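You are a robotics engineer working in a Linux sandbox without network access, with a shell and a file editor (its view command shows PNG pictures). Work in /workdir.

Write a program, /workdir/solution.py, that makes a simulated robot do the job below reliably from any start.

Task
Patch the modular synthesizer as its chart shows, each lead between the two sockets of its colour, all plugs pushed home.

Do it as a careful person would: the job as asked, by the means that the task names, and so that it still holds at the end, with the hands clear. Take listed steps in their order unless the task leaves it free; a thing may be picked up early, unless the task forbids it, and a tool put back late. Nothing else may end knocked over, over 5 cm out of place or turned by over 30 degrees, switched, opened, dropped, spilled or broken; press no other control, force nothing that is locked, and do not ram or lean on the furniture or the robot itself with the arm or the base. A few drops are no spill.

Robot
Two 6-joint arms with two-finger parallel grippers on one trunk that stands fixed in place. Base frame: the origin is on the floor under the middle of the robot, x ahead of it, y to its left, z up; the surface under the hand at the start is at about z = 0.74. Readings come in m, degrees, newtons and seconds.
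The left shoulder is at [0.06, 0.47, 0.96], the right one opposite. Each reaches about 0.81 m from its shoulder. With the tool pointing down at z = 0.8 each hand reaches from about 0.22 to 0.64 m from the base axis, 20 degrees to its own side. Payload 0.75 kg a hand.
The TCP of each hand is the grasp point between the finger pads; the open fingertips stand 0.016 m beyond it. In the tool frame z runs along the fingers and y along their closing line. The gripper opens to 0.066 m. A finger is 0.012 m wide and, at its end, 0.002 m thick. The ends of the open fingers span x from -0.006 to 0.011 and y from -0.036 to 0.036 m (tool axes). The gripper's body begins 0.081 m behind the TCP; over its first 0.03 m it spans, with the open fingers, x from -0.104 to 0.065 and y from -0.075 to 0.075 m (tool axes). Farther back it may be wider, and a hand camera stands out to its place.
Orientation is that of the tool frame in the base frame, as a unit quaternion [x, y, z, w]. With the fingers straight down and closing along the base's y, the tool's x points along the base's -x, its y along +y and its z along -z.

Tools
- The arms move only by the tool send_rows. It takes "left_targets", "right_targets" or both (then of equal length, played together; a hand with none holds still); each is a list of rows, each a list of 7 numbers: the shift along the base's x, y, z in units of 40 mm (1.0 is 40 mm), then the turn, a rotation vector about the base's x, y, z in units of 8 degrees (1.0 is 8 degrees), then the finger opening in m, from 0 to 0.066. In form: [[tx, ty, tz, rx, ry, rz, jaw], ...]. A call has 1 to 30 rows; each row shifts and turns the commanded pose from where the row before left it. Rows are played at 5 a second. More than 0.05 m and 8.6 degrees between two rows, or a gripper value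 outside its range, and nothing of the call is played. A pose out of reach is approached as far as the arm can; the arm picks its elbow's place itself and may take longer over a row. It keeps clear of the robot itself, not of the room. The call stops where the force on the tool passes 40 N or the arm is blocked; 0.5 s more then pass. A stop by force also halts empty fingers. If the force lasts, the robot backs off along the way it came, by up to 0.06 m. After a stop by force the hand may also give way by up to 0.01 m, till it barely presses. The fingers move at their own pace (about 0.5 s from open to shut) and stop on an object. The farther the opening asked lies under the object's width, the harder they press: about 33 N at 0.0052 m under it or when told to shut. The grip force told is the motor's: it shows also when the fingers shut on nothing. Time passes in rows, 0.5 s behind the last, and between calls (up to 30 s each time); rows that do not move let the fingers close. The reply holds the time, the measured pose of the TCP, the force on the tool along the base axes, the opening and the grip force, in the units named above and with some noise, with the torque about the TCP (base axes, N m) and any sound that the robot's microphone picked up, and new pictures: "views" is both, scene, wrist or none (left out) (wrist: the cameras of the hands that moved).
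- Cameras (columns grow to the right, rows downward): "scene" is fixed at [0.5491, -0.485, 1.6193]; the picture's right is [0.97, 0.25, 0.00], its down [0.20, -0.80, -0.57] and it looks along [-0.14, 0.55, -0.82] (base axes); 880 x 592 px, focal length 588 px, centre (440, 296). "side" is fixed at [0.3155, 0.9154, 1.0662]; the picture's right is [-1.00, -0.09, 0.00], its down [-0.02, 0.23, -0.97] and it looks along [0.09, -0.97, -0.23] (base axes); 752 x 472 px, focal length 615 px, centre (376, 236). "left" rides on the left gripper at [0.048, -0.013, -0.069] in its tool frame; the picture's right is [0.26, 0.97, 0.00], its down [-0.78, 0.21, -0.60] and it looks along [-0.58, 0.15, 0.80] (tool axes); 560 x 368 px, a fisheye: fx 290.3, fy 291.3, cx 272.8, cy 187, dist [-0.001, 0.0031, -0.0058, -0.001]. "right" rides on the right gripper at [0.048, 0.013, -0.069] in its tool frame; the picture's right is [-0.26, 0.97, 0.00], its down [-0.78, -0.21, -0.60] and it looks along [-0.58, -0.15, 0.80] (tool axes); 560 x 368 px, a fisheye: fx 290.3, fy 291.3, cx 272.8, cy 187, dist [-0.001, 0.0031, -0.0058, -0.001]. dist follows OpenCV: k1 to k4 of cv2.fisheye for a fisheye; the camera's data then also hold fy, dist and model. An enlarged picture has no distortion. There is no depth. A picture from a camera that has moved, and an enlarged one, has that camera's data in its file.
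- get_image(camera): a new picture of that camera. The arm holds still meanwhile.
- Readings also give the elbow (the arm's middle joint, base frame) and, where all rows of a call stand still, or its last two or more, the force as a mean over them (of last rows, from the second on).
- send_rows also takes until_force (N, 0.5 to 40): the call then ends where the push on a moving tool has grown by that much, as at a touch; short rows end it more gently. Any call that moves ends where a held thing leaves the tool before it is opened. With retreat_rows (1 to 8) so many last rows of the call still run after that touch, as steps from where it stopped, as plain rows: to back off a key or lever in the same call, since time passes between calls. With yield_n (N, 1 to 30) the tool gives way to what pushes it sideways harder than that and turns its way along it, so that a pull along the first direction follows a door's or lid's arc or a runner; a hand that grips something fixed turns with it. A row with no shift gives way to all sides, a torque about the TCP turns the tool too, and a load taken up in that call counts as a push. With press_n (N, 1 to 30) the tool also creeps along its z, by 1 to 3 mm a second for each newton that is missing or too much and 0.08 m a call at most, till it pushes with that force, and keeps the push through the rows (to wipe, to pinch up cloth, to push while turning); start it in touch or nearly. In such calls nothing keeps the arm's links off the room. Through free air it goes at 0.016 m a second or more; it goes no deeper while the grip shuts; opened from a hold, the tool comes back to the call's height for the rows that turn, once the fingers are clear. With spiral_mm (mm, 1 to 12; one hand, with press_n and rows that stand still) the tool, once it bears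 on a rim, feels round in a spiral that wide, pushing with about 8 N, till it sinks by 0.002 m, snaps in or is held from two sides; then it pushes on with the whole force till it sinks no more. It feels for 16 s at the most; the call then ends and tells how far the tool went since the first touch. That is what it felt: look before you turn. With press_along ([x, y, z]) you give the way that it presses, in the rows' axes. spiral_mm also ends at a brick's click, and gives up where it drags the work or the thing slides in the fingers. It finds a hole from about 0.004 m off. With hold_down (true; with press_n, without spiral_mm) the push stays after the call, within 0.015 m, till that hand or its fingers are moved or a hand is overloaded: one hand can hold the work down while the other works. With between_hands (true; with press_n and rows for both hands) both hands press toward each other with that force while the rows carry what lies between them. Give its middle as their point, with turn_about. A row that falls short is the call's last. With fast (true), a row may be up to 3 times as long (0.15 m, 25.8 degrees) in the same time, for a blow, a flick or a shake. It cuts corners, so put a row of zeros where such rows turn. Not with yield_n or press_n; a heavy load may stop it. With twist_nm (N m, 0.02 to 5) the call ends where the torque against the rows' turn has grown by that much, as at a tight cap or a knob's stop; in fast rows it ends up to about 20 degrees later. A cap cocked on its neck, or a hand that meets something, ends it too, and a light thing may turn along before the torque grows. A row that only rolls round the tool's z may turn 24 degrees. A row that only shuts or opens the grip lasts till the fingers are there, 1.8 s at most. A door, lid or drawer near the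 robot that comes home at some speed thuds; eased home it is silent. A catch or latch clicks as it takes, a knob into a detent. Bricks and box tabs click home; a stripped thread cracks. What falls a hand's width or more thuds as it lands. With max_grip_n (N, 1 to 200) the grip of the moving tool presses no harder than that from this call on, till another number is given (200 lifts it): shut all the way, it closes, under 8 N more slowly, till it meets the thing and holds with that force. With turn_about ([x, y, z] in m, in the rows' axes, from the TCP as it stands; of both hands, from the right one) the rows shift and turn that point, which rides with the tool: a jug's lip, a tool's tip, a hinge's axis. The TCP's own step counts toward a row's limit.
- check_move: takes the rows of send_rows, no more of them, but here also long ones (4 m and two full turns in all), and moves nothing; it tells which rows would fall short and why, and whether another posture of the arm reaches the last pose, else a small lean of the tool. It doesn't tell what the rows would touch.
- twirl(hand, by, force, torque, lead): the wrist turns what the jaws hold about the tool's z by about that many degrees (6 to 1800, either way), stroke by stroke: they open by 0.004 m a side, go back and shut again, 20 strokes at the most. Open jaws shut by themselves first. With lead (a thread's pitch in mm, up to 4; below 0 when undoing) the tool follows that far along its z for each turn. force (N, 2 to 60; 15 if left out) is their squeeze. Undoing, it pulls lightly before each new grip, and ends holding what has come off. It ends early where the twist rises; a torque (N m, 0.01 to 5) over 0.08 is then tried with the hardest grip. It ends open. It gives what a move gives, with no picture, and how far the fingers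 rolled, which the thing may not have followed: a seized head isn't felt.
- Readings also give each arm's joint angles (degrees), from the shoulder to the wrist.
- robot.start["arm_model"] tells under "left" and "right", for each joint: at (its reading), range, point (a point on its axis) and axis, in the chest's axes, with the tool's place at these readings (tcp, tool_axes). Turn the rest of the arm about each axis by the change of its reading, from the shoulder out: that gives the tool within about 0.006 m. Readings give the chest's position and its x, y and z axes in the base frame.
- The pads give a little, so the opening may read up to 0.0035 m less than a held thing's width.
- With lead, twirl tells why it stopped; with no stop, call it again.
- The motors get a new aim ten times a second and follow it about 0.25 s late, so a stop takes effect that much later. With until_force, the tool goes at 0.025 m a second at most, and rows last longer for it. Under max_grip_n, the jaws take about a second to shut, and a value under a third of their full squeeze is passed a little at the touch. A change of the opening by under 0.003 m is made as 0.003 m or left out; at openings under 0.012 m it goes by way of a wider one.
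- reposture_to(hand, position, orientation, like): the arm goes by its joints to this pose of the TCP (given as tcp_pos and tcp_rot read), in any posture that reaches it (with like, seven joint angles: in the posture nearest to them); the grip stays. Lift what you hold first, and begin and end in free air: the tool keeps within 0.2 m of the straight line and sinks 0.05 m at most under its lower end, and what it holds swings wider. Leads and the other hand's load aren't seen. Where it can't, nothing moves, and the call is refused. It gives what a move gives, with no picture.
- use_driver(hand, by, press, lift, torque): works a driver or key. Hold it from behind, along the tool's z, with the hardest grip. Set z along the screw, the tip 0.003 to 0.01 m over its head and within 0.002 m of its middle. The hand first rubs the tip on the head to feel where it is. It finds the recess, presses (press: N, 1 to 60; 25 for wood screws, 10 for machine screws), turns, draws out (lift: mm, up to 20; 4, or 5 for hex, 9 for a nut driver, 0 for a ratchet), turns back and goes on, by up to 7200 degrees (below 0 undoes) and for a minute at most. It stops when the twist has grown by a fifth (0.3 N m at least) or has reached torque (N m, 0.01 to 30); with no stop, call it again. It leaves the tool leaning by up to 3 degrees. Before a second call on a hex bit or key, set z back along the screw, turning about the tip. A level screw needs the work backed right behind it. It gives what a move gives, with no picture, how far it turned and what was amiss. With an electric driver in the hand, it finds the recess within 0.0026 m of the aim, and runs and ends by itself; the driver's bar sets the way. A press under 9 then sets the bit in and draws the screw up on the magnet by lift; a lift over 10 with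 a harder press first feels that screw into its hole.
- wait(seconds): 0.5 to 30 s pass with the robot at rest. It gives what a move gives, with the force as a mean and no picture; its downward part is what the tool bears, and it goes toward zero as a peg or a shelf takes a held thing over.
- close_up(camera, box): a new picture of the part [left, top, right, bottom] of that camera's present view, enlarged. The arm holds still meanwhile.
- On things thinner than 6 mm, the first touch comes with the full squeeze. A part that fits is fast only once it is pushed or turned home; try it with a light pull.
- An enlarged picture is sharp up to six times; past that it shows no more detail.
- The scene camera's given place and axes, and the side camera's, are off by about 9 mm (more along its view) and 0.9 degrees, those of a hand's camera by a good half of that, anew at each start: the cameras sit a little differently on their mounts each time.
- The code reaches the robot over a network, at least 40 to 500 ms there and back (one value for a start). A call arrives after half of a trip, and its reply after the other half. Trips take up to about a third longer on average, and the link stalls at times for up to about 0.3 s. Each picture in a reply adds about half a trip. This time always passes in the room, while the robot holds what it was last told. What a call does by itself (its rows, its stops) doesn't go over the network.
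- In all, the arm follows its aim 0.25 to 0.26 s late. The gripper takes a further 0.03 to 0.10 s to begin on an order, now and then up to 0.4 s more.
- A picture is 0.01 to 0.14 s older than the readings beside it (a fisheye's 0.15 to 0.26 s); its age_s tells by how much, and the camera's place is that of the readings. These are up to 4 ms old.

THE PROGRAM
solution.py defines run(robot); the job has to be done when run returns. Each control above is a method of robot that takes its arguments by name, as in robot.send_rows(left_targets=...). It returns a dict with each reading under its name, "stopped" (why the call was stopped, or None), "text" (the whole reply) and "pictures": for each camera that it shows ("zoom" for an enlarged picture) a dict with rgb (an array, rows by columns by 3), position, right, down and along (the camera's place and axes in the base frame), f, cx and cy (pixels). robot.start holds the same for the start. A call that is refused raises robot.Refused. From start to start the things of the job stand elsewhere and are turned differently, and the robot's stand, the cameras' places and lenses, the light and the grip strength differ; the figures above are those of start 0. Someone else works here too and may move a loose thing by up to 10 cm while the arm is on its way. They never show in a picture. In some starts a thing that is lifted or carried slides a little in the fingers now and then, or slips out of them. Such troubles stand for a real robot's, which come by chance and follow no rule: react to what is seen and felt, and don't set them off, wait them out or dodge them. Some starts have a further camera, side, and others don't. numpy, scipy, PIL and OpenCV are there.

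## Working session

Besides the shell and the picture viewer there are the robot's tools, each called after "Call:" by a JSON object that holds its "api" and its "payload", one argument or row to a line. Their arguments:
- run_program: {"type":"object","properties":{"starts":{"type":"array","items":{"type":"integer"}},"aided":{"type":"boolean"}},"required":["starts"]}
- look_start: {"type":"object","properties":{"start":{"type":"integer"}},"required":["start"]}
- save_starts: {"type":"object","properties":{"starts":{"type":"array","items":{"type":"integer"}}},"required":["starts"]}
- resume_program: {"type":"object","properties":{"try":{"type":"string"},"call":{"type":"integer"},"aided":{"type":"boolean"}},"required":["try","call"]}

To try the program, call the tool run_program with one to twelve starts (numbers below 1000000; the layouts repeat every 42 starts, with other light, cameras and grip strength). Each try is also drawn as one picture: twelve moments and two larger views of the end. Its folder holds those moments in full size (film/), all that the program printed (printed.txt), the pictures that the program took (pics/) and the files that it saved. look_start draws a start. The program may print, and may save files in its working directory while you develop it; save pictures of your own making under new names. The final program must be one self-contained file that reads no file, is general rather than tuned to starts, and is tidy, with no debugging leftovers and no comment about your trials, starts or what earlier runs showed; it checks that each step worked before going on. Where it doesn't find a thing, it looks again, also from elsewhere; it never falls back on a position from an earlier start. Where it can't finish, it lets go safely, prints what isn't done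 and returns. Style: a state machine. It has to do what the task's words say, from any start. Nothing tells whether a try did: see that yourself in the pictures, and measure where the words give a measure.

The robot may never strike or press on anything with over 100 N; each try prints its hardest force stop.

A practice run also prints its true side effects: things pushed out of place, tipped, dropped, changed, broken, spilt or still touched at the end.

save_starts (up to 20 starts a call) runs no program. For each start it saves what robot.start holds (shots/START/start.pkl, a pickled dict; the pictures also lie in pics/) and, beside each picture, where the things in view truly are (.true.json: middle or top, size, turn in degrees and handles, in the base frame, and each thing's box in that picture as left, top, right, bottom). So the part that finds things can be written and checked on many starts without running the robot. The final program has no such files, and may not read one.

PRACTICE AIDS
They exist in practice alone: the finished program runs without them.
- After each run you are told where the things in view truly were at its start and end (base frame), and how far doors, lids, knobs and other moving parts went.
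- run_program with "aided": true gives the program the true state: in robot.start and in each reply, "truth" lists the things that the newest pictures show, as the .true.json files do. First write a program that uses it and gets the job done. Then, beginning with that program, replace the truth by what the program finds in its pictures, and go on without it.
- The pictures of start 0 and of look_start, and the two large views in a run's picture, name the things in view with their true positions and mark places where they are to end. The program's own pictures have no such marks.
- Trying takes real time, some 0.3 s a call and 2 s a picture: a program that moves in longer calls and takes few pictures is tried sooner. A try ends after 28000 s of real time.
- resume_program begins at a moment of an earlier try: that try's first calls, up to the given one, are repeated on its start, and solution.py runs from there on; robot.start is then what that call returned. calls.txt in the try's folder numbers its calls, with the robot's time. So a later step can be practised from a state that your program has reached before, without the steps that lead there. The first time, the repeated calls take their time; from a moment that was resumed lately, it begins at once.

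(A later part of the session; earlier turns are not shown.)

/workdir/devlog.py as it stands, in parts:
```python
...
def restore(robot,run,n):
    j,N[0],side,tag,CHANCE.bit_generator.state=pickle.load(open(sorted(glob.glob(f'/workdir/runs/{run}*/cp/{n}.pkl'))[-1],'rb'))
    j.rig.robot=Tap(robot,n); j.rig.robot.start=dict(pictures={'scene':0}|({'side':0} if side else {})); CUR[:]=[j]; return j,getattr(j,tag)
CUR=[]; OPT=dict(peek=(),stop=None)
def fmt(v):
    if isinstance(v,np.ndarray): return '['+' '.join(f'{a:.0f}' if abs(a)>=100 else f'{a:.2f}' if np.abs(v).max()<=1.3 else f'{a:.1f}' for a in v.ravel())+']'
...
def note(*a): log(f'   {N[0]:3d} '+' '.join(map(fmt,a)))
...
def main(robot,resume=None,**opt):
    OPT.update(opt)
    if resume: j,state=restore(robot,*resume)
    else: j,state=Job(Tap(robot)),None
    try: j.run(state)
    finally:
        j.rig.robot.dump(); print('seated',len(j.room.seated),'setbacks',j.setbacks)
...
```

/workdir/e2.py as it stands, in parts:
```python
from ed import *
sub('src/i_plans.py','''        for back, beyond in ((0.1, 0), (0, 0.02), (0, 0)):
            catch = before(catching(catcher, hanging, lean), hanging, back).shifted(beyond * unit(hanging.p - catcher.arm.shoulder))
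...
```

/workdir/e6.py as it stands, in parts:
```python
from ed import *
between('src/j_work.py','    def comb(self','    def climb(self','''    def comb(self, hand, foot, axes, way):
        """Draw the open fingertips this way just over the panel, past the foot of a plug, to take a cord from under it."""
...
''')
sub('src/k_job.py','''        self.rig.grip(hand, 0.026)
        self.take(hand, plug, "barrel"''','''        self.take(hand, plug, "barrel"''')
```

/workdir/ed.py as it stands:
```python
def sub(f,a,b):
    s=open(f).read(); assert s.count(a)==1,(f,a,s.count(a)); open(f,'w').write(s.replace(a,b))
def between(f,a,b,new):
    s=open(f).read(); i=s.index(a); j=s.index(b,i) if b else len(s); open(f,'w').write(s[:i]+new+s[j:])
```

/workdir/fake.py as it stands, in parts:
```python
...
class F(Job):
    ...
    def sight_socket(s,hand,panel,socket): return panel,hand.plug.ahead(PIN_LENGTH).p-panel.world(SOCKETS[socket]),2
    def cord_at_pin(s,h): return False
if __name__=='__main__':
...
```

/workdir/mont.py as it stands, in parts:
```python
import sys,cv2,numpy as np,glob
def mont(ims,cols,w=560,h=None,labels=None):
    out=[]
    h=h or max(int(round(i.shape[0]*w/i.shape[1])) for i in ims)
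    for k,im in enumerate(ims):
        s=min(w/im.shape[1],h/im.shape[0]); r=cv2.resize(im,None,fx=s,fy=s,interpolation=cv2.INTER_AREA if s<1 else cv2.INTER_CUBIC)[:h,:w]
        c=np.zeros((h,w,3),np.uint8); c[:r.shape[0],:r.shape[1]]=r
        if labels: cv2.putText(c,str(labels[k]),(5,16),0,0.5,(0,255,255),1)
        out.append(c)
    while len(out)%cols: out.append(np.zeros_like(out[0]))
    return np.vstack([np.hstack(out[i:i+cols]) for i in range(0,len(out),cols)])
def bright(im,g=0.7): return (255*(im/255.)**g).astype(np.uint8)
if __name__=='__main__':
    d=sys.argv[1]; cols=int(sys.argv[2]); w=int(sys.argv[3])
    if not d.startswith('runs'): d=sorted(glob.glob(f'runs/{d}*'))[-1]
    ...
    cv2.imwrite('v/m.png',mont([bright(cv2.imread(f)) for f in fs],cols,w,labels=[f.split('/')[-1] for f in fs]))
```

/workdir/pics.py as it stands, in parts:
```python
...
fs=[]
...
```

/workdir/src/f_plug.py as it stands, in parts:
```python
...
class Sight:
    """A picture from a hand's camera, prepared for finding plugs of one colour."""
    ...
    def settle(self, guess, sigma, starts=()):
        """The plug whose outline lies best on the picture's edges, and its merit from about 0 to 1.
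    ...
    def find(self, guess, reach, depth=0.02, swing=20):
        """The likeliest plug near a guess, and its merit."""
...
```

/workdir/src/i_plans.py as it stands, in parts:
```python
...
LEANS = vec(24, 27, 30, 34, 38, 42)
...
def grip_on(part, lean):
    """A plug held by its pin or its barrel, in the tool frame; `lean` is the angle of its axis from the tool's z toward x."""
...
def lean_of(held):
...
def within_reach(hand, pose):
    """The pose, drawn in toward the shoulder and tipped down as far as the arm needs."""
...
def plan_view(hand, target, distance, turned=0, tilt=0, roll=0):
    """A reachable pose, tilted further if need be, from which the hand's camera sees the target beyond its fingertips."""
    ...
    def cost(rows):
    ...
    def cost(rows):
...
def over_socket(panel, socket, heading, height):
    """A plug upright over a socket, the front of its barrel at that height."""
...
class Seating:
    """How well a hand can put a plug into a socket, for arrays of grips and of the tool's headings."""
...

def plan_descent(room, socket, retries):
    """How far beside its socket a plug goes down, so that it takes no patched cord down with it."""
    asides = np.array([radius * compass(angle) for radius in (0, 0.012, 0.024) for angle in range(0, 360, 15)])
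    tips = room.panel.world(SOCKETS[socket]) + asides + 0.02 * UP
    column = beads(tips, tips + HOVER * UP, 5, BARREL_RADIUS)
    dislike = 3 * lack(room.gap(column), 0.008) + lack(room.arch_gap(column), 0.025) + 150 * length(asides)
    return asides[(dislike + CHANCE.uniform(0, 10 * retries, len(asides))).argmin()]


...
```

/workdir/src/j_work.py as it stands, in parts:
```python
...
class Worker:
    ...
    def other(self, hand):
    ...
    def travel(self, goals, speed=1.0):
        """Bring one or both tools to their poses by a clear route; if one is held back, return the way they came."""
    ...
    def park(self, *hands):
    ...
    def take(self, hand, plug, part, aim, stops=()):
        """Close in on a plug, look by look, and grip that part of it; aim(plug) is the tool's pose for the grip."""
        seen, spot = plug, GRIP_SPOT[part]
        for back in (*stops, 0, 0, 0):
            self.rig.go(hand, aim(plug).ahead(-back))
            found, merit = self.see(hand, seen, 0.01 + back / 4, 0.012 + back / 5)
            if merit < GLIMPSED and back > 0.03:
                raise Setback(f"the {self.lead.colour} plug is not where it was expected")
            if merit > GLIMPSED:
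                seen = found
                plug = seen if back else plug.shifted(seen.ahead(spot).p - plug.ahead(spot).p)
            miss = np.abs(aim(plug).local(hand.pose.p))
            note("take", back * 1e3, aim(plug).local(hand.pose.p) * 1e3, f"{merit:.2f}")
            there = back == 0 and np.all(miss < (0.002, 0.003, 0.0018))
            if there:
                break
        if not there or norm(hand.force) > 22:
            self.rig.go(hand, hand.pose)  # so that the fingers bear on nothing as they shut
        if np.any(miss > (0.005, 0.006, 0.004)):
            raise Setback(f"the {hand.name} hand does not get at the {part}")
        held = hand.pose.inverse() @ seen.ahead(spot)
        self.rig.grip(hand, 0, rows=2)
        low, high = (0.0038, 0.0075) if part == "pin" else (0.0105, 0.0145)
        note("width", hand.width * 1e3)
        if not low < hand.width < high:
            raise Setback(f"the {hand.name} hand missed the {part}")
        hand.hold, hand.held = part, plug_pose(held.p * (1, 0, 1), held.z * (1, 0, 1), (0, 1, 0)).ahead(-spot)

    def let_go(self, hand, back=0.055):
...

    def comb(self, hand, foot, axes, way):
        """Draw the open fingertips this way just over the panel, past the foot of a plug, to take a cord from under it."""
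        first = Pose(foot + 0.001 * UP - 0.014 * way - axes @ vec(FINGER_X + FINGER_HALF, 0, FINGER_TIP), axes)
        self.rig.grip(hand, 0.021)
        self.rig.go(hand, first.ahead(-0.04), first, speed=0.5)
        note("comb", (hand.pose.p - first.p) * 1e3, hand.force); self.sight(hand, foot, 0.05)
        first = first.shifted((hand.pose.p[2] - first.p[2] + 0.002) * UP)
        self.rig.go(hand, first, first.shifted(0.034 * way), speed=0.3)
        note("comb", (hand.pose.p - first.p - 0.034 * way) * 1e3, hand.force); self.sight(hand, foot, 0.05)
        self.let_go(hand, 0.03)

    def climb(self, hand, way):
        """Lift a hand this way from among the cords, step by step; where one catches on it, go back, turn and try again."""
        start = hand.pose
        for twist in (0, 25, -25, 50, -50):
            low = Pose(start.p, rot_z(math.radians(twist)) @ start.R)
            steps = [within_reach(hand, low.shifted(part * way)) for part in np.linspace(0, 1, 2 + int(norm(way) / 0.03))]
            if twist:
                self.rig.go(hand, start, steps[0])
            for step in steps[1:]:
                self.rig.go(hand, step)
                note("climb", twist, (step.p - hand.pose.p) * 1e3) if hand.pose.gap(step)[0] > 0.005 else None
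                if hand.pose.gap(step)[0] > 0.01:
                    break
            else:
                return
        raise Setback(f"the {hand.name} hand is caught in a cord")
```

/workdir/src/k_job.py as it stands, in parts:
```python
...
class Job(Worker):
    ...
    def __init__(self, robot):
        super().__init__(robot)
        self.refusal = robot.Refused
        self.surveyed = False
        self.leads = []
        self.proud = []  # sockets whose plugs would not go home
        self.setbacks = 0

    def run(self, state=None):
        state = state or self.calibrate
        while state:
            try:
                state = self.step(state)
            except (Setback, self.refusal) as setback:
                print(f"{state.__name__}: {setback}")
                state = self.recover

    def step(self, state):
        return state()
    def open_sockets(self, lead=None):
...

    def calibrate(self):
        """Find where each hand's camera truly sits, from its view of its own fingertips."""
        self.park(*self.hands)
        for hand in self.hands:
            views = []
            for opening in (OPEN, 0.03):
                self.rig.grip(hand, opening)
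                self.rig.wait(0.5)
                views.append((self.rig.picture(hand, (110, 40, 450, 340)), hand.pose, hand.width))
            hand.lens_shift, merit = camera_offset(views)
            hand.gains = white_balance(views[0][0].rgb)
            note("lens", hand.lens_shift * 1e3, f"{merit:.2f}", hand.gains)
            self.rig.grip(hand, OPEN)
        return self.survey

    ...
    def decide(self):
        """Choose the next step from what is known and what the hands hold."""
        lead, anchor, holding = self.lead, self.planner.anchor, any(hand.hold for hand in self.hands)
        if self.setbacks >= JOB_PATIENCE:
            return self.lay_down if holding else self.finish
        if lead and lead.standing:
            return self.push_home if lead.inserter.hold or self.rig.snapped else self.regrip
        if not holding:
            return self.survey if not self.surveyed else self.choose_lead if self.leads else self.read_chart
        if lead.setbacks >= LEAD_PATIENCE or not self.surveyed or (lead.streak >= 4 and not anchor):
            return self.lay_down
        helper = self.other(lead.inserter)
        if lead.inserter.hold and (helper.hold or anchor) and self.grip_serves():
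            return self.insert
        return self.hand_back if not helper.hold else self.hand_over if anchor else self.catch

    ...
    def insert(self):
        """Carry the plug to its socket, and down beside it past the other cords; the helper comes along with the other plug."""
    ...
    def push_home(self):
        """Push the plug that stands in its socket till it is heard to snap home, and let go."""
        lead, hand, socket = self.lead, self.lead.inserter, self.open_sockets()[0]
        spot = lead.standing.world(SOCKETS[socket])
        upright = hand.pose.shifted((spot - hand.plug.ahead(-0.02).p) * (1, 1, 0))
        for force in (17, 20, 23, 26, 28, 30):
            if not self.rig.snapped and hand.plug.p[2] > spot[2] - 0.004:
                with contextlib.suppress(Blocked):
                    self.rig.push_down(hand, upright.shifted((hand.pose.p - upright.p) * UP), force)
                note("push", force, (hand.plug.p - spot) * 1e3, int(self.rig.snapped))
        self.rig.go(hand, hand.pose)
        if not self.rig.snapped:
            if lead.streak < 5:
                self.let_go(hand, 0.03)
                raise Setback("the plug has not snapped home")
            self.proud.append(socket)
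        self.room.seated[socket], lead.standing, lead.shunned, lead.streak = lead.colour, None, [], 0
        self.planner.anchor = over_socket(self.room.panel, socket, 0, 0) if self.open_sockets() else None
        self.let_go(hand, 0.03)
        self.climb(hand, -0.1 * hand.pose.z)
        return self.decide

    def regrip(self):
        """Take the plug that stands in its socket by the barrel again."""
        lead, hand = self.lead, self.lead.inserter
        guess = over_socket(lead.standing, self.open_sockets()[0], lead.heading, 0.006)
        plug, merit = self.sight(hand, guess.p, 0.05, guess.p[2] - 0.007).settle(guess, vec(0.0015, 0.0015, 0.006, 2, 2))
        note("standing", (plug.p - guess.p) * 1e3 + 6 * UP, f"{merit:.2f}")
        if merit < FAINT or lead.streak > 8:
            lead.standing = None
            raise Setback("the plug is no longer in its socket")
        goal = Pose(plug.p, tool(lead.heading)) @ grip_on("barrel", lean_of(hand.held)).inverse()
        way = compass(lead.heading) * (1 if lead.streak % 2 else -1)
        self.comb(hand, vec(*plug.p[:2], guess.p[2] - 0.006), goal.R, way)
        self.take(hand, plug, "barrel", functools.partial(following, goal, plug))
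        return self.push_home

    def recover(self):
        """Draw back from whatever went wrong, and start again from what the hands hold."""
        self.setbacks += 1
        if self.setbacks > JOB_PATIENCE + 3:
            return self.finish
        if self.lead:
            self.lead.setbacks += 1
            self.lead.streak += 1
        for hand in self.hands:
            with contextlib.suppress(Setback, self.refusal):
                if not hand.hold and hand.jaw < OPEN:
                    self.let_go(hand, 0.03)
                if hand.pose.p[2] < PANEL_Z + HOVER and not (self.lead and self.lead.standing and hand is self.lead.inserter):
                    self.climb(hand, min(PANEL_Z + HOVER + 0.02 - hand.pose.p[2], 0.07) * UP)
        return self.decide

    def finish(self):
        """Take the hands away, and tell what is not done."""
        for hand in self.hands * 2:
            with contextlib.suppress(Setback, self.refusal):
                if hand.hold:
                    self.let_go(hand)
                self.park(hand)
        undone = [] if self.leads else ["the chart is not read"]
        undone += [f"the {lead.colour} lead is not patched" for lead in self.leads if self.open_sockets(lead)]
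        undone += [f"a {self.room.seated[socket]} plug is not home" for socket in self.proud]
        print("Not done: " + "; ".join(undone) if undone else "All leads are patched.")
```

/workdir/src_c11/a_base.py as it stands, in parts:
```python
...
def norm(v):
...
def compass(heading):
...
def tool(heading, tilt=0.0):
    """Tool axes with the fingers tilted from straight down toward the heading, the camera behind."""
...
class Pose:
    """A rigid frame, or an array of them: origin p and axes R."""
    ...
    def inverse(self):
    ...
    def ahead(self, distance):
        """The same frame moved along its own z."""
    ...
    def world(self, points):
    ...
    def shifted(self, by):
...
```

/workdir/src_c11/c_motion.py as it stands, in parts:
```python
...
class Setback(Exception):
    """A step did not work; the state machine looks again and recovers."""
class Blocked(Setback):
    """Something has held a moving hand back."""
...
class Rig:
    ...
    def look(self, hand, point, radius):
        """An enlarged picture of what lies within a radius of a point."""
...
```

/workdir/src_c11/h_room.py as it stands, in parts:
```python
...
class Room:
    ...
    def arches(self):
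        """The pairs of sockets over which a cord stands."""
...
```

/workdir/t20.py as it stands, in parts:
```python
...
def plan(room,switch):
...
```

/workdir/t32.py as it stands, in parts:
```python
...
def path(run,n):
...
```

```bash
cd /workdir && cat > e7.py <<'EOF'
from ed import *
sub('src/k_job.py','''        self.proud = []  # sockets whose plugs would not go home
''','''        self.unchecked = False  # whether the plugs need a look, for a hand may have pulled at a cord
        self.proud, self.pressed = set(), []  # sockets whose plugs are not home, and those pushed once more
''')
sub('src/k_job.py','''                state = self.recover

''','''                self.unchecked |= isinstance(setback, Blocked)
                state = self.recover

''')
sub('src/k_job.py','''        if not holding:
            return self.survey''','''        if not holding and self.room.seated and not anchor and (self.unchecked or self.to_press()):
            return self.check_plugs if self.unchecked else self.press_again
        if not holding:
            return self.survey''')
sub('src/k_job.py','''    def calibrate(self):''','''    def to_press(self):
        return [socket for socket in sorted(self.proud) if self.pressed.count(socket) < 2]

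    def calibrate(self):''')
sub('src/k_job.py','''        if not self.rig.snapped:
            if lead.streak < 5:
                self.let_go(hand, 0.03)
                raise Setback("the plug has not snapped home")
            self.proud.append(socket)
''','''        if not self.rig.snapped and lead.streak < 4:
            self.let_go(hand, 0.03)
            raise Setback("the plug has not snapped home")
        self.proud = self.proud - {socket} if self.rig.snapped else self.proud | {socket}
''')
sub('src/k_job.py','''        self.let_go(hand, 0.03)
        self.climb(hand, -0.1''','''        self.unchecked |= not any(map(self.open_sockets, self.leads))
        self.let_go(hand, 0.03)
        self.climb(hand, -0.1''')
between('src/k_job.py','    def regrip(self):','    def recover(self):','''    def regrip(self):
        """Take the plug that stands in its socket by the barrel again; if a cord may hold it up, comb that out first."""
        lead, hand = self.lead, self.lead.inserter
        guess = over_socket(lead.standing, self.open_sockets()[0], lead.heading, 0.006)
        plug, merit = self.sight(hand, guess.p, 0.05, guess.p[2] - 0.007).settle(guess, vec(0.0015, 0.0015, 0.006, 2, 2))
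        note("standing", (plug.p - guess.p) * 1e3 + 6 * UP, f"{merit:.2f}")
        if merit < FAINT or lead.streak > 8:
            lead.standing = None
            raise Setback("the plug is no longer in its socket")
        goal = Pose(plug.p, tool(lead.heading)) @ grip_on("barrel", lean_of(hand.held)).inverse()
        if 0 < lead.streak < 5 and abs(plug.p[2] - guess.p[2]) < 0.004:
            self.comb(hand, vec(*plug.p[:2], guess.p[2] - 0.006), goal.R, -(-1) ** lead.streak * compass(lead.heading))
        self.take(hand, plug, "barrel", functools.partial(following, goal, plug))
        return self.push_home

    def check_plugs(self):
        """Look from both sides whether a plug stands higher than those around it."""
        rises = {socket: [] for socket in self.room.seated}
        for hand in self.hands:
            hand.jaw, pose = OPEN, plan_view(hand, self.room.panel.p, 0.33, 0, 30)
            if pose:
                self.park(self.other(hand))
                self.travel({hand: pose})
                heights = {socket: height for socket in rises if (height := self.height_of(hand, socket)) is not None}
                for socket, height in heights.items():
                    around = sorted(heights, key=lambda other: norm(SOCKETS[other] - SOCKETS[socket]))[:7]
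                    rises[socket].append(height - np.quantile([heights[other] for other in around], 0.5, method="lower"))
        note("rises", *[f"{s}" + "/".join(f"{1e3 * r:.1f}" for r in seen) for s, seen in rises.items()])
        self.proud = {socket for socket, seen in rises.items() if seen and min(seen) > (0.001 if socket in self.proud else 0.002)}
        self.unchecked = False
        return self.decide

    def press_again(self):
        """Go to a plug that is not home, from the side that the cords leave free."""
        socket = self.to_press()[0]
        lead = self.lead = next(lead for lead in self.leads if socket in lead.pair)
        far_end = self.room.panel.world(SOCKETS[lead.pair[lead.pair[0] == socket]])
        self.pressed.append(socket)
        hand, lean, lead.heading = plan_press(self.room, self.hands, socket, far_end)
        guess, hand.held = over_socket(self.room.panel, socket, lead.heading, 0.003), grip_on("barrel", lean)
        hand.jaw, goal = 0.026, guess @ hand.held.inverse()
        self.park(self.other(hand))
        self.travel({hand: within_reach(hand, goal.ahead(-0.13))})
        self.rig.go(hand, goal.ahead(-0.04))
        plug, merit = self.sight(hand, guess.p, 0.05, PANEL_Z - 0.002).find(guess, 0.01, 0.01, 5)
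        note("press", socket, hand.name, lead.heading, (plug.p - guess.p) * 1e3, f"{merit:.2f}")
        if merit < GLIMPSED:
            raise Setback("the plug cannot be seen in its socket")
        del self.room.seated[socket]
        lead.inserter, lead.standing, lead.streak, self.rig.snapped = hand, self.room.panel.shifted(plug.p - guess.p), 0, False
        return self.regrip

''')
sub('src/j_work.py','''    def comb(self, hand''','''    def height_of(self, hand, socket):
        """How high a plug seems to stand over its socket, or None if it is hidden."""
        home = over_socket(self.room.panel, socket, 0, 0)
        sight = Sight(self.rig.look(hand, home.ahead(-0.015).p, 0.04), hand, self.room.seated[socket], floor=PANEL_Z - 0.003)
        plug, merit = sight.settle(home, vec(0.002, 0.002, 0.004, 1, 1))
        shift, view = plug.ahead(-BARREL_LENGTH).p - home.ahead(-BARREL_LENGTH).p, home.ahead(-BARREL_LENGTH).p - sight.eye
        note("height", socket, shift * 1e3, 1e3 * (shift[2] - view[2] * (shift[:2] @ view[:2]) / (view[:2] @ view[:2])), f"{merit:.2f}")
        return shift[2] - view[2] * (shift[:2] @ view[:2]) / (view[:2] @ view[:2]) if merit > GLIMPSED else None

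    def comb(self, hand''')
sub('src/j_work.py','raise Setback(f"the {hand.name} hand is caught in a cord")','raise Blocked(f"the {hand.name} hand is caught in a cord")')
sub('src/j_work.py','''hand.force); self.sight(hand, foot, 0.05)
        first =''','''hand.force)
        first =''')
sub('src/j_work.py','''hand.force); self.sight(hand, foot, 0.05)
''','''hand.force)
''')
sub('src/i_plans.py','''def plan_descent(''','''def plan_press(room, hands, socket, far_end):
    """The hand, the lean and the heading for getting at a plug that stands in its socket."""
    plans = []
    for hand in hands:
        seating = Seating(room, hand, socket)
        costs = seating.cost([pair for pair in room.arches() if socket not in pair], far_end)
        lean, heading = np.unravel_index(costs.argmin(), costs.shape)
        plans.append((costs.min(), hand, LEANS[lean], seating.heading[heading]))
    return min(plans, key=lambda plan: plan[0])[1:]


def plan_descent(''')
EOF
python3 e7.py; python3 -c "import numpy; print(numpy.__version__)"; tail -5 runs/033_start21/notes.txt; ls runs/033_start21/cp | sort -n | tail -3; cat dev.py
```

```text
2.3.5
   311 cord at pin 0.16
883 push_home pink t=1704 real=2777
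   311 push 17 [-0.6 -1.0 7.1] 0
   311 push 21 [-0.36 -0.76 0.54] 1
894 finish pink t=1723 real=2801
874.pkl
883.pkl
894.pkl
import sys,pickle,time,glob
for f in sorted(glob.glob('/workdir/src/[a-y]_*.py')): exec(compile(open(f).read(),f,'exec'),globals())
np.set_printoptions(suppress=True,precision=4,linewidth=170)
```

```bash
cd /workdir && cat > e8.py <<'EOF'
from ed import *
sub('src/k_job.py','''        self.proud = {socket for socket, seen in rises.items() if seen and min(seen) > (0.001 if socket in self.proud else 0.002)}
''','''        self.proud |= {socket for socket, seen in rises.items() if seen and min(seen) > 0.002}
''')
sub('devlog.py','''CUR[:]=[j]; return j,getattr(j,tag)''','''CUR[:]=[j]
    j.proud=set(j.proud); j.pressed=getattr(j,'pressed',[]); j.unchecked=getattr(j,'unchecked',False)
    return j,getattr(j,OPT.get('state') or tag)''')
EOF
python3 e8.py; cat > solution.py <<'EOF'
import sys; sys.path.insert(0,'/workdir')
from devlog import *
def run(robot): main(robot,resume=('033_start21',894),state='check_plugs',peek=('push_home','press_again'),stop=lambda j,s:j.setbacks>14)
EOF
```

```text
(no output)
```

Call:
{"api": "resume_program", "payload": {
  "try": "033_start21",
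  "call": 894
}}

```text
start 21: the program ran to its end; ended at 2186 s after 323 calls; force stops 5, the hardest at 40 N; side effects: none; picture: runs/037_start21/film.png
truly, at the start (base frame, m): red synthesizer lead middle [0.275, 0.356, 0.743]; red synthesizer plug middle [0.243, 0.259, 0.747], turned 29.0 degrees; red synthesizer plug middle [0.282, 0.254, 0.747], turned 145.0 degrees; yellow synthesizer lead middle [0.264, -0.318, 0.743]; yellow synthesizer plug middle [0.253, -0.217, 0.747], turned 121.0 degrees; yellow synthesizer plug middle [0.293, -0.22, 0.747], turned 51.0 degrees; blue synthesizer lead middle [0.376, 0.359, 0.743]; blue synthesizer plug middle [0.36, 0.258, 0.747], turned 38.0 degrees; blue synthesizer plug middle [0.4, 0.26, 0.747], turned 155.0 degrees; white synthesizer lead middle [0.346, -0.282, 0.743]; white synthesizer plug middle [0.361, -0.181, 0.747], turned 107.0 degrees; white synthesizer plug middle [0.398, -0.194, 0.747], turned 36.0 degrees; purple synthesizer lead middle [0.477, 0.352, 0.743]; purple synthesizer plug middle [0.443, 0.256, 0.747], turned 27.0 degrees; purple synthesizer plug middle [0.483, 0.25, 0.747], turned 144.0 degrees; orange synthesizer lead middle [0.507, -0.292, 0.743]
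truly, at the end (base frame, m): red synthesizer lead middle [0.381, 0.088, 0.915]; red synthesizer plug middle [0.347, 0.073, 0.821], turned 45.0 degrees; red synthesizer plug middle [0.397, 0.128, 0.821], turned -13.0 degrees; yellow synthesizer lead middle [0.353, 0.086, 0.9]; yellow synthesizer plug middle [0.295, 0.072, 0.821], turned 56.0 degrees; yellow synthesizer plug middle [0.345, 0.127, 0.821], turned 15.0 degrees; blue synthesizer lead middle [0.317, 0.071, 0.908]; blue synthesizer plug middle [0.296, 0.018, 0.821], turned 82.0 degrees; blue synthesizer plug middle [0.294, 0.126, 0.821], turned 45.0 degrees; white synthesizer lead middle [0.352, 0.021, 0.908]; white synthesizer plug middle [0.399, 0.074, 0.821], turned -140.0 degrees; white synthesizer plug middle [0.349, -0.035, 0.821], turned 72.0 degrees; purple synthesizer lead middle [0.334, 0.006, 0.906]; purple synthesizer plug middle [0.297, -0.036, 0.821], turned -22.0 degrees; purple synthesizer plug middle [0.4, 0.02, 0.821], turned 93.0 degrees; orange synthesizer lead middle [0.348, -0.013, 0.891]
push_home: the plug has not snapped home
push_home: the plug has not snapped home
push_home: the plug has not snapped home
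push_home: the plug has not snapped home
push_home: the plug has not snapped home
push_home: the plug has not snapped home
push_home: the plug has not snapped home
push_home: the plug has not snapped home
Not done: a white plug is not home
seated 14 setbacks 12
```

```bash
cd /workdir && cut -c1-260 runs/037_start21/notes.txt | head -90; python3 pics.py 7 230 037_21:ov:313-340
```

```text
894 check_plugs pink t=0 real=1834
   313 height (3, 1) [-0.8 1.2 5.0] 3.9 0.42
   314 height (1, 0) [-2.2 0.0 2.2] 0.5 0.71
   315 height (2, 0) [-1.6 0.5 1.8] 0.6 0.21
   316 height (3, 2) [0.22 0.93 0.92] 0.2 0.99
   317 height (2, 1) [-0.95 0.55 0.97] 0.0 0.64
   318 height (4, 2) [0.43 0.93 0.44] -0.1 0.90
   319 height (1, 1) [-0.7 -0.1 1.5] 1.0 0.94
   320 height (0, 0) [-1.4 -0.8 1.1] -0.0 0.97
   321 height (1, 2) [-0.4 0.5 1.4] 0.5 0.87
   322 height (0, 1) [-1.6 -0.6 1.5] -0.0 0.95
   323 height (2, 2) [-0.29 0.25 0.38] 0.0 1.02
   324 height (0, 2) [-0.59 -0.93 1.13] 1.8 0.10
   325 height (3, 0) [-1.4 -1.2 0.7] 0.8 0.03
   326 height (4, 1) [-1.0 1.2 1.7] 0.7 0.93
   327 height (3, 1) [-0.2 -2.0 5.6] 3.5 0.23
   328 height (1, 0) [1.0 -2.0 -0.4] -1.2 0.22
   329 height (2, 0) [0.4 -1.7 1.1] 0.3 0.43
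   330 height (3, 2) [0.9 -1.9 2.0] -0.0 0.89
   331 height (2, 1) [0.4 -1.5 1.0] -0.1 0.89
   332 height (4, 2) [0.00 0.00 0.00] 0.0 0.00
   333 height (1, 1) [1.2 -2.0 0.8] -0.3 0.55
   334 height (0, 0) [1.2 -1.6 0.6] 0.0 0.01
   335 height (1, 2) [1.6 -1.9 0.7] -0.6 0.96
   336 height (0, 1) [1.6 -0.6 -0.4] -0.4 0.72
   337 height (2, 2) [1.13 -1.25 0.98] 0.1 0.95
   338 height (0, 2) [1.7 -1.1 -0.3] -0.8 0.97
   339 height (3, 0) [-0.7 -2.1 2.1] 0.2 0.56
   340 height (4, 1) [-0.1 -1.4 2.0] 0.6 0.90
   340 rises (3, 1)3.7 (1, 0)0.5 (2, 0)0.3 (3, 2)0.0/-0.1 (2, 1)-0.5/-0.1 (4, 2)-0.3 (1, 1)1.0/0.0 (0, 0)-0.0 (1, 2)0.3/-0.3 (0, 1)-0.1/-0.1 (2, 2)-0.2/0.1 (0, 2)-0.6 (3, 0)0.2 (4, 1)0.5/0.5
926 press_again pink t=0 real=1885
   341 press (3, 1) right 136.2 [-2.8 1.1 5.0] 0.57
931 regrip white t=1763 real=1897
   343 standing [0.1 0.0 3.0] 0.57
   344 take 0.0 [1.4 -2.5 -5.1] 0.15
   345 take 0.0 [2.6 0.4 0.0] 0.19
   346 take 0.0 [2.1 0.2 -0.7] 0.19
   346 width 12.5
940 push_home white t=1773 real=1927
   346 push 17 [-0.93 -0.64 -1.12] 0
   346 push 20 [-0.9 -0.4 -1.5] 0
   346 push 23 [-0.8 -0.2 -3.0] 0
   346 push 26 [-1.2 -0.2 -6.5] 0
!! 947 push_home: the plug has not snapped home
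949 recover white t=1794 real=1991
951 regrip white t=1797 real=1999
   348 standing [0.05 0.05 -0.25] 0.61
   349 take 0.0 [-0.4 -0.2 -4.2] 0.25
   350 take 0.0 [-0.3 -1.3 -3.2] 0.19
   351 take 0.0 [0.2 -2.0 -2.8] 0.17
   351 width 12.5
960 push_home white t=1806 real=2040
   351 push 17 [-0.51 -0.29 -0.92] 0
   351 push 20 [-1.0 -0.3 -1.8] 0
   351 push 23 [-1.1 0.2 -5.5] 0
!! 966 push_home: the plug has not snapped home
968 recover white t=1822 real=2094
970 regrip white t=1825 real=2099
   353 standing [0.13 -0.19 -0.15] 0.63
   354 take 0.0 [0.7 -1.7 -3.0] 0.19
   355 take 0.0 [0.4 -1.6 -2.4] 0.23
   356 take 0.0 [0.9 1.3 1.5] 0.28
   356 width 12.5
978 push_home white t=1833 real=2120
   356 push 17 [-1.6 -0.2 -1.3] 0
   356 push 20 [-1.5 0.1 -3.1] 0
   356 push 23 [-1.9 0.2 -6.9] 0
!! 984 push_home: the plug has not snapped home
986 recover white t=1850 real=2164
988 regrip white t=1853 real=2170
   358 standing [0.14 -0.25 -0.23] 0.54
   359 take 0.0 [3.3 -1.1 -2.4] 0.19
   360 take 0.0 [3.1 -0.7 -1.8] 0.17
   361 take 0.0 [2.3 -0.8 -1.7] 0.21
   361 width 12.5
997 push_home white t=1862 real=2200
   361 push 17 [-1.1 0.3 -2.2] 0
   361 push 20 [-1.5 0.4 -6.5] 0
!! 1002 push_home: the plug has not snapped home
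1004 recover white t=1874 real=2243
1006 regrip white t=1878 real=2252
   363 standing [0.44 -0.21 -0.04] 0.42
   364 take 0.0 [-0.4 1.1 -2.6] 0.19
   365 take 0.0 [-0.4 -0.2 -1.8] 0.20
   365 width 12.8
1012 push_home white t=1884 real=2274
   365 push 17 [-0.98 0.15 -1.18] 0
   365 push 20 [-1.1 0.0 -2.9] 0
   365 push 23 [-1.4 0.3 -7.5] 0
1024 check_plugs white t=1906 real=2338
28
```

View /workdir/v/m.png

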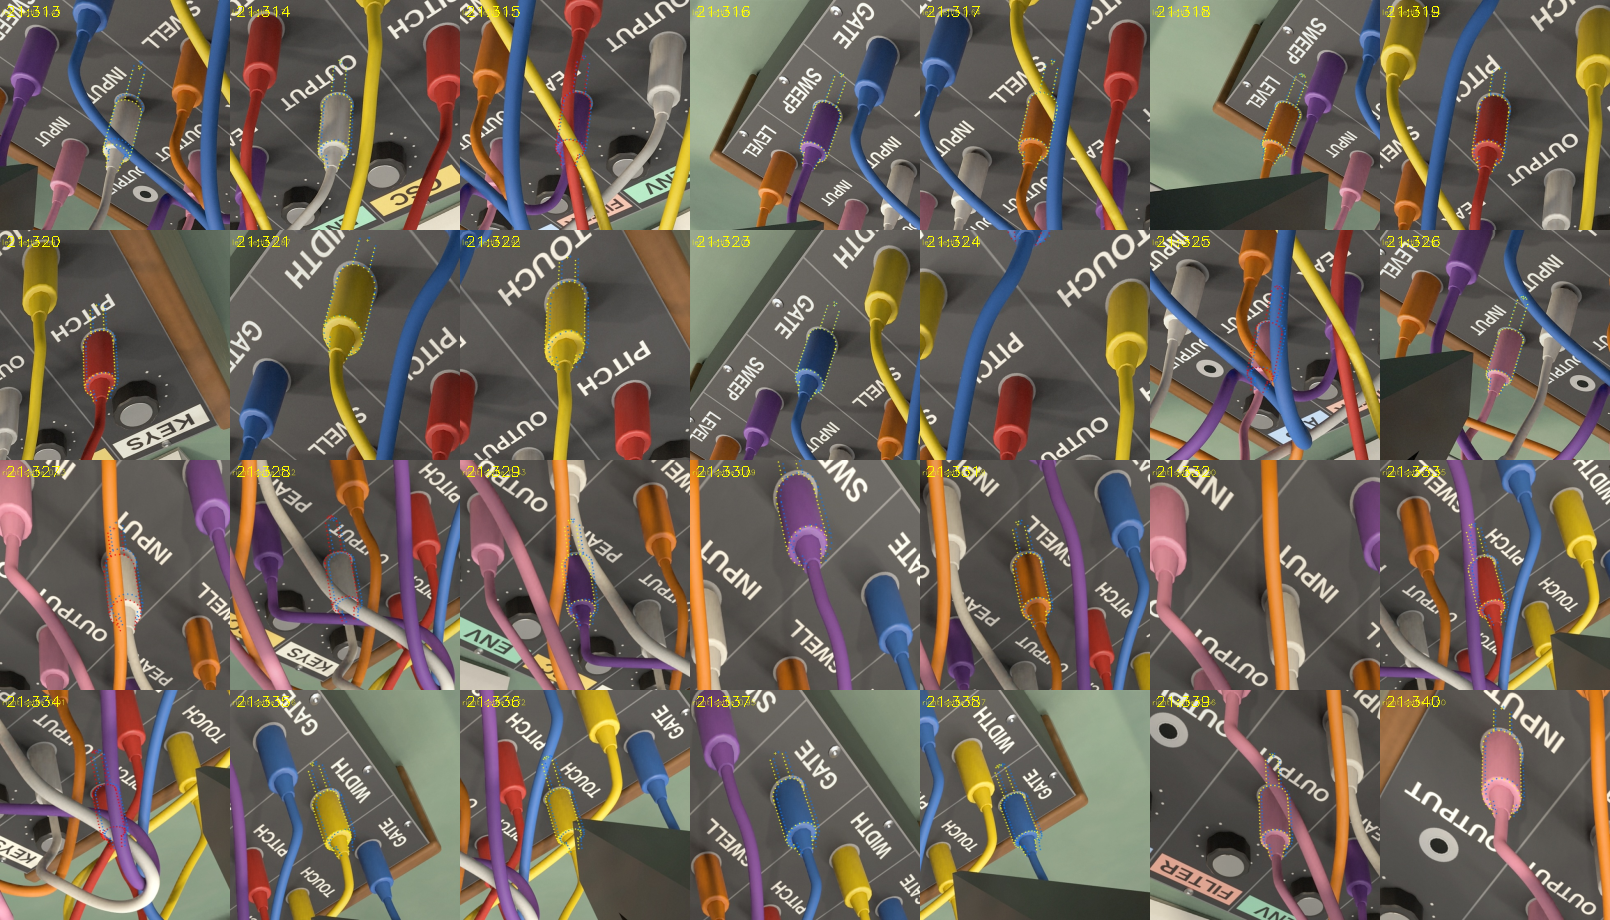

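```bash
cd /workdir && cat > e9.py <<'EOF'
from ed import *
sub('src/k_job.py','''        self.proud, self.pressed = set(), []  # sockets whose plugs are not home, and those pushed once more
''','''        self.heard, self.proud, self.pressed = set(), set(), []  # sockets whose plugs snapped, are not home, were pushed again
''')
sub('src/k_job.py','''        if not self.rig.snapped and lead.streak < 4:
            self.let_go(hand, 0.03)
            raise Setback("the plug has not snapped home")
        self.proud = self.proud - {socket} if self.rig.snapped else self.proud | {socket}
''','''        if self.rig.snapped:
            self.heard.add(socket)
        if socket not in self.heard and lead.streak < 4:
            self.let_go(hand, 0.03)
            raise Setback("the plug has not snapped home")
''')
sub('src/k_job.py','''self.unchecked |= not any(map(self.open_sockets, self.leads))''','''self.unchecked |= socket not in self.heard or socket in self.proud or not any(map(self.open_sockets, self.leads))''')
sub('src/k_job.py','''        self.proud |= {socket for socket, seen in rises.items() if seen and min(seen) > 0.002}
''','''        self.proud = {socket for socket, seen in rises.items() if min(seen, default=0) > 0.002 or socket not in self.heard}
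''')
sub('src/k_job.py','''        """Look from both sides whether a plug stands higher than those around it."""''','''        """Look from both sides whether a plug stands higher than those around it; a plug snaps only the first time."""''')
sub('src/k_job.py','''f"a {self.room.seated[socket]} plug is not home" for socket in self.proud]''','''f"a {colour} plug is not home" for socket, colour in self.room.seated.items() if socket in self.proud]''')
sub('devlog.py',"j.pressed=getattr","j.heard=getattr(j,'heard',set(j.room.seated)); j.pressed=getattr")
EOF
python3 e9.py; cp stub.py solution.py; cat stub.py; sed -i 's/^    def cord_at_pin(s,h): return False/&\n    def height_of(s,h,k): return 0.0/' fake.py; timeout 500 python3 fake.py 0 2 v & timeout 500 python3 fake.py 2 4 v; wait
```

```text
import sys; sys.path.insert(0,'/workdir')
from devlog import *
def run(robot): main(robot,peek=('push_home',),stop=lambda j,n:j.setbacks>11)
2 [ 0.39 -0.07] 14 98s 
   purple lpin>r 20@48/0 32@35/0 
   white rbarrel>r 10@-21/0 31@123/24 travel:6 
   pink lpin>r 30@111/12 41@57/0 
   orange rbarrel>r 42@21/0 21@-37/24 
   red lpin>r 00@0/0 11@-2/12 
   yellow rpin>l 12@-65/0 01@-56/24 
   blue lpin>r 22@6/12 02@-12/24
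0 [ 0.45 -0.08] 14 113s 
   white rbarrel>r 10@56/0 31@41/0 
   purple lpin>r 20@121/24 32@52/0 
   pink lpin>r:8 30@93/12 travel:4 pass:4 travel:4 41@44/0 
   orange rbarrel>r 42@58/0 21@-50/24 
   red lbarrel>l 00@-41/0 11@-35/12 
   yellow rpin>l 12@-49/0 01@-70/24 
   blue lbarrel>l 22@-12/12 02@-50/24
3 [ 0.36 -0.08] 14 111s 
   purple lpin>r 20@39/0 32@47/0 
   white rbarrel>r 10@-17/0 31@123/24 
   pink lpin>r 30@116/12 41@58/0 
   orange rbarrel>r 42@71/0 21@-38/24 
   red lpin>r 00@-5/0 11@-14/12 
   yellow rpin>l 12@-51/0 01@-56/24 
   blue lpin>r 22@6/12 02@-12/24
1 [0.43 0.03] 14 97s 
   white rpin>l 31@-48/0 10@-50/0 
   purple lpin>r 20@98/24 32@55/0 
   pink lpin>r 30@95/12 41@48/0 
   orange rpin>l 42@-6/0 21@-50/24 
   red lbarrel>l 00@-38/0 11@-29/12 
   yellow rpin>l 12@-35/0 01@-81/24 
   blue lbarrel>l 22@-7/12 02@-32/24
```

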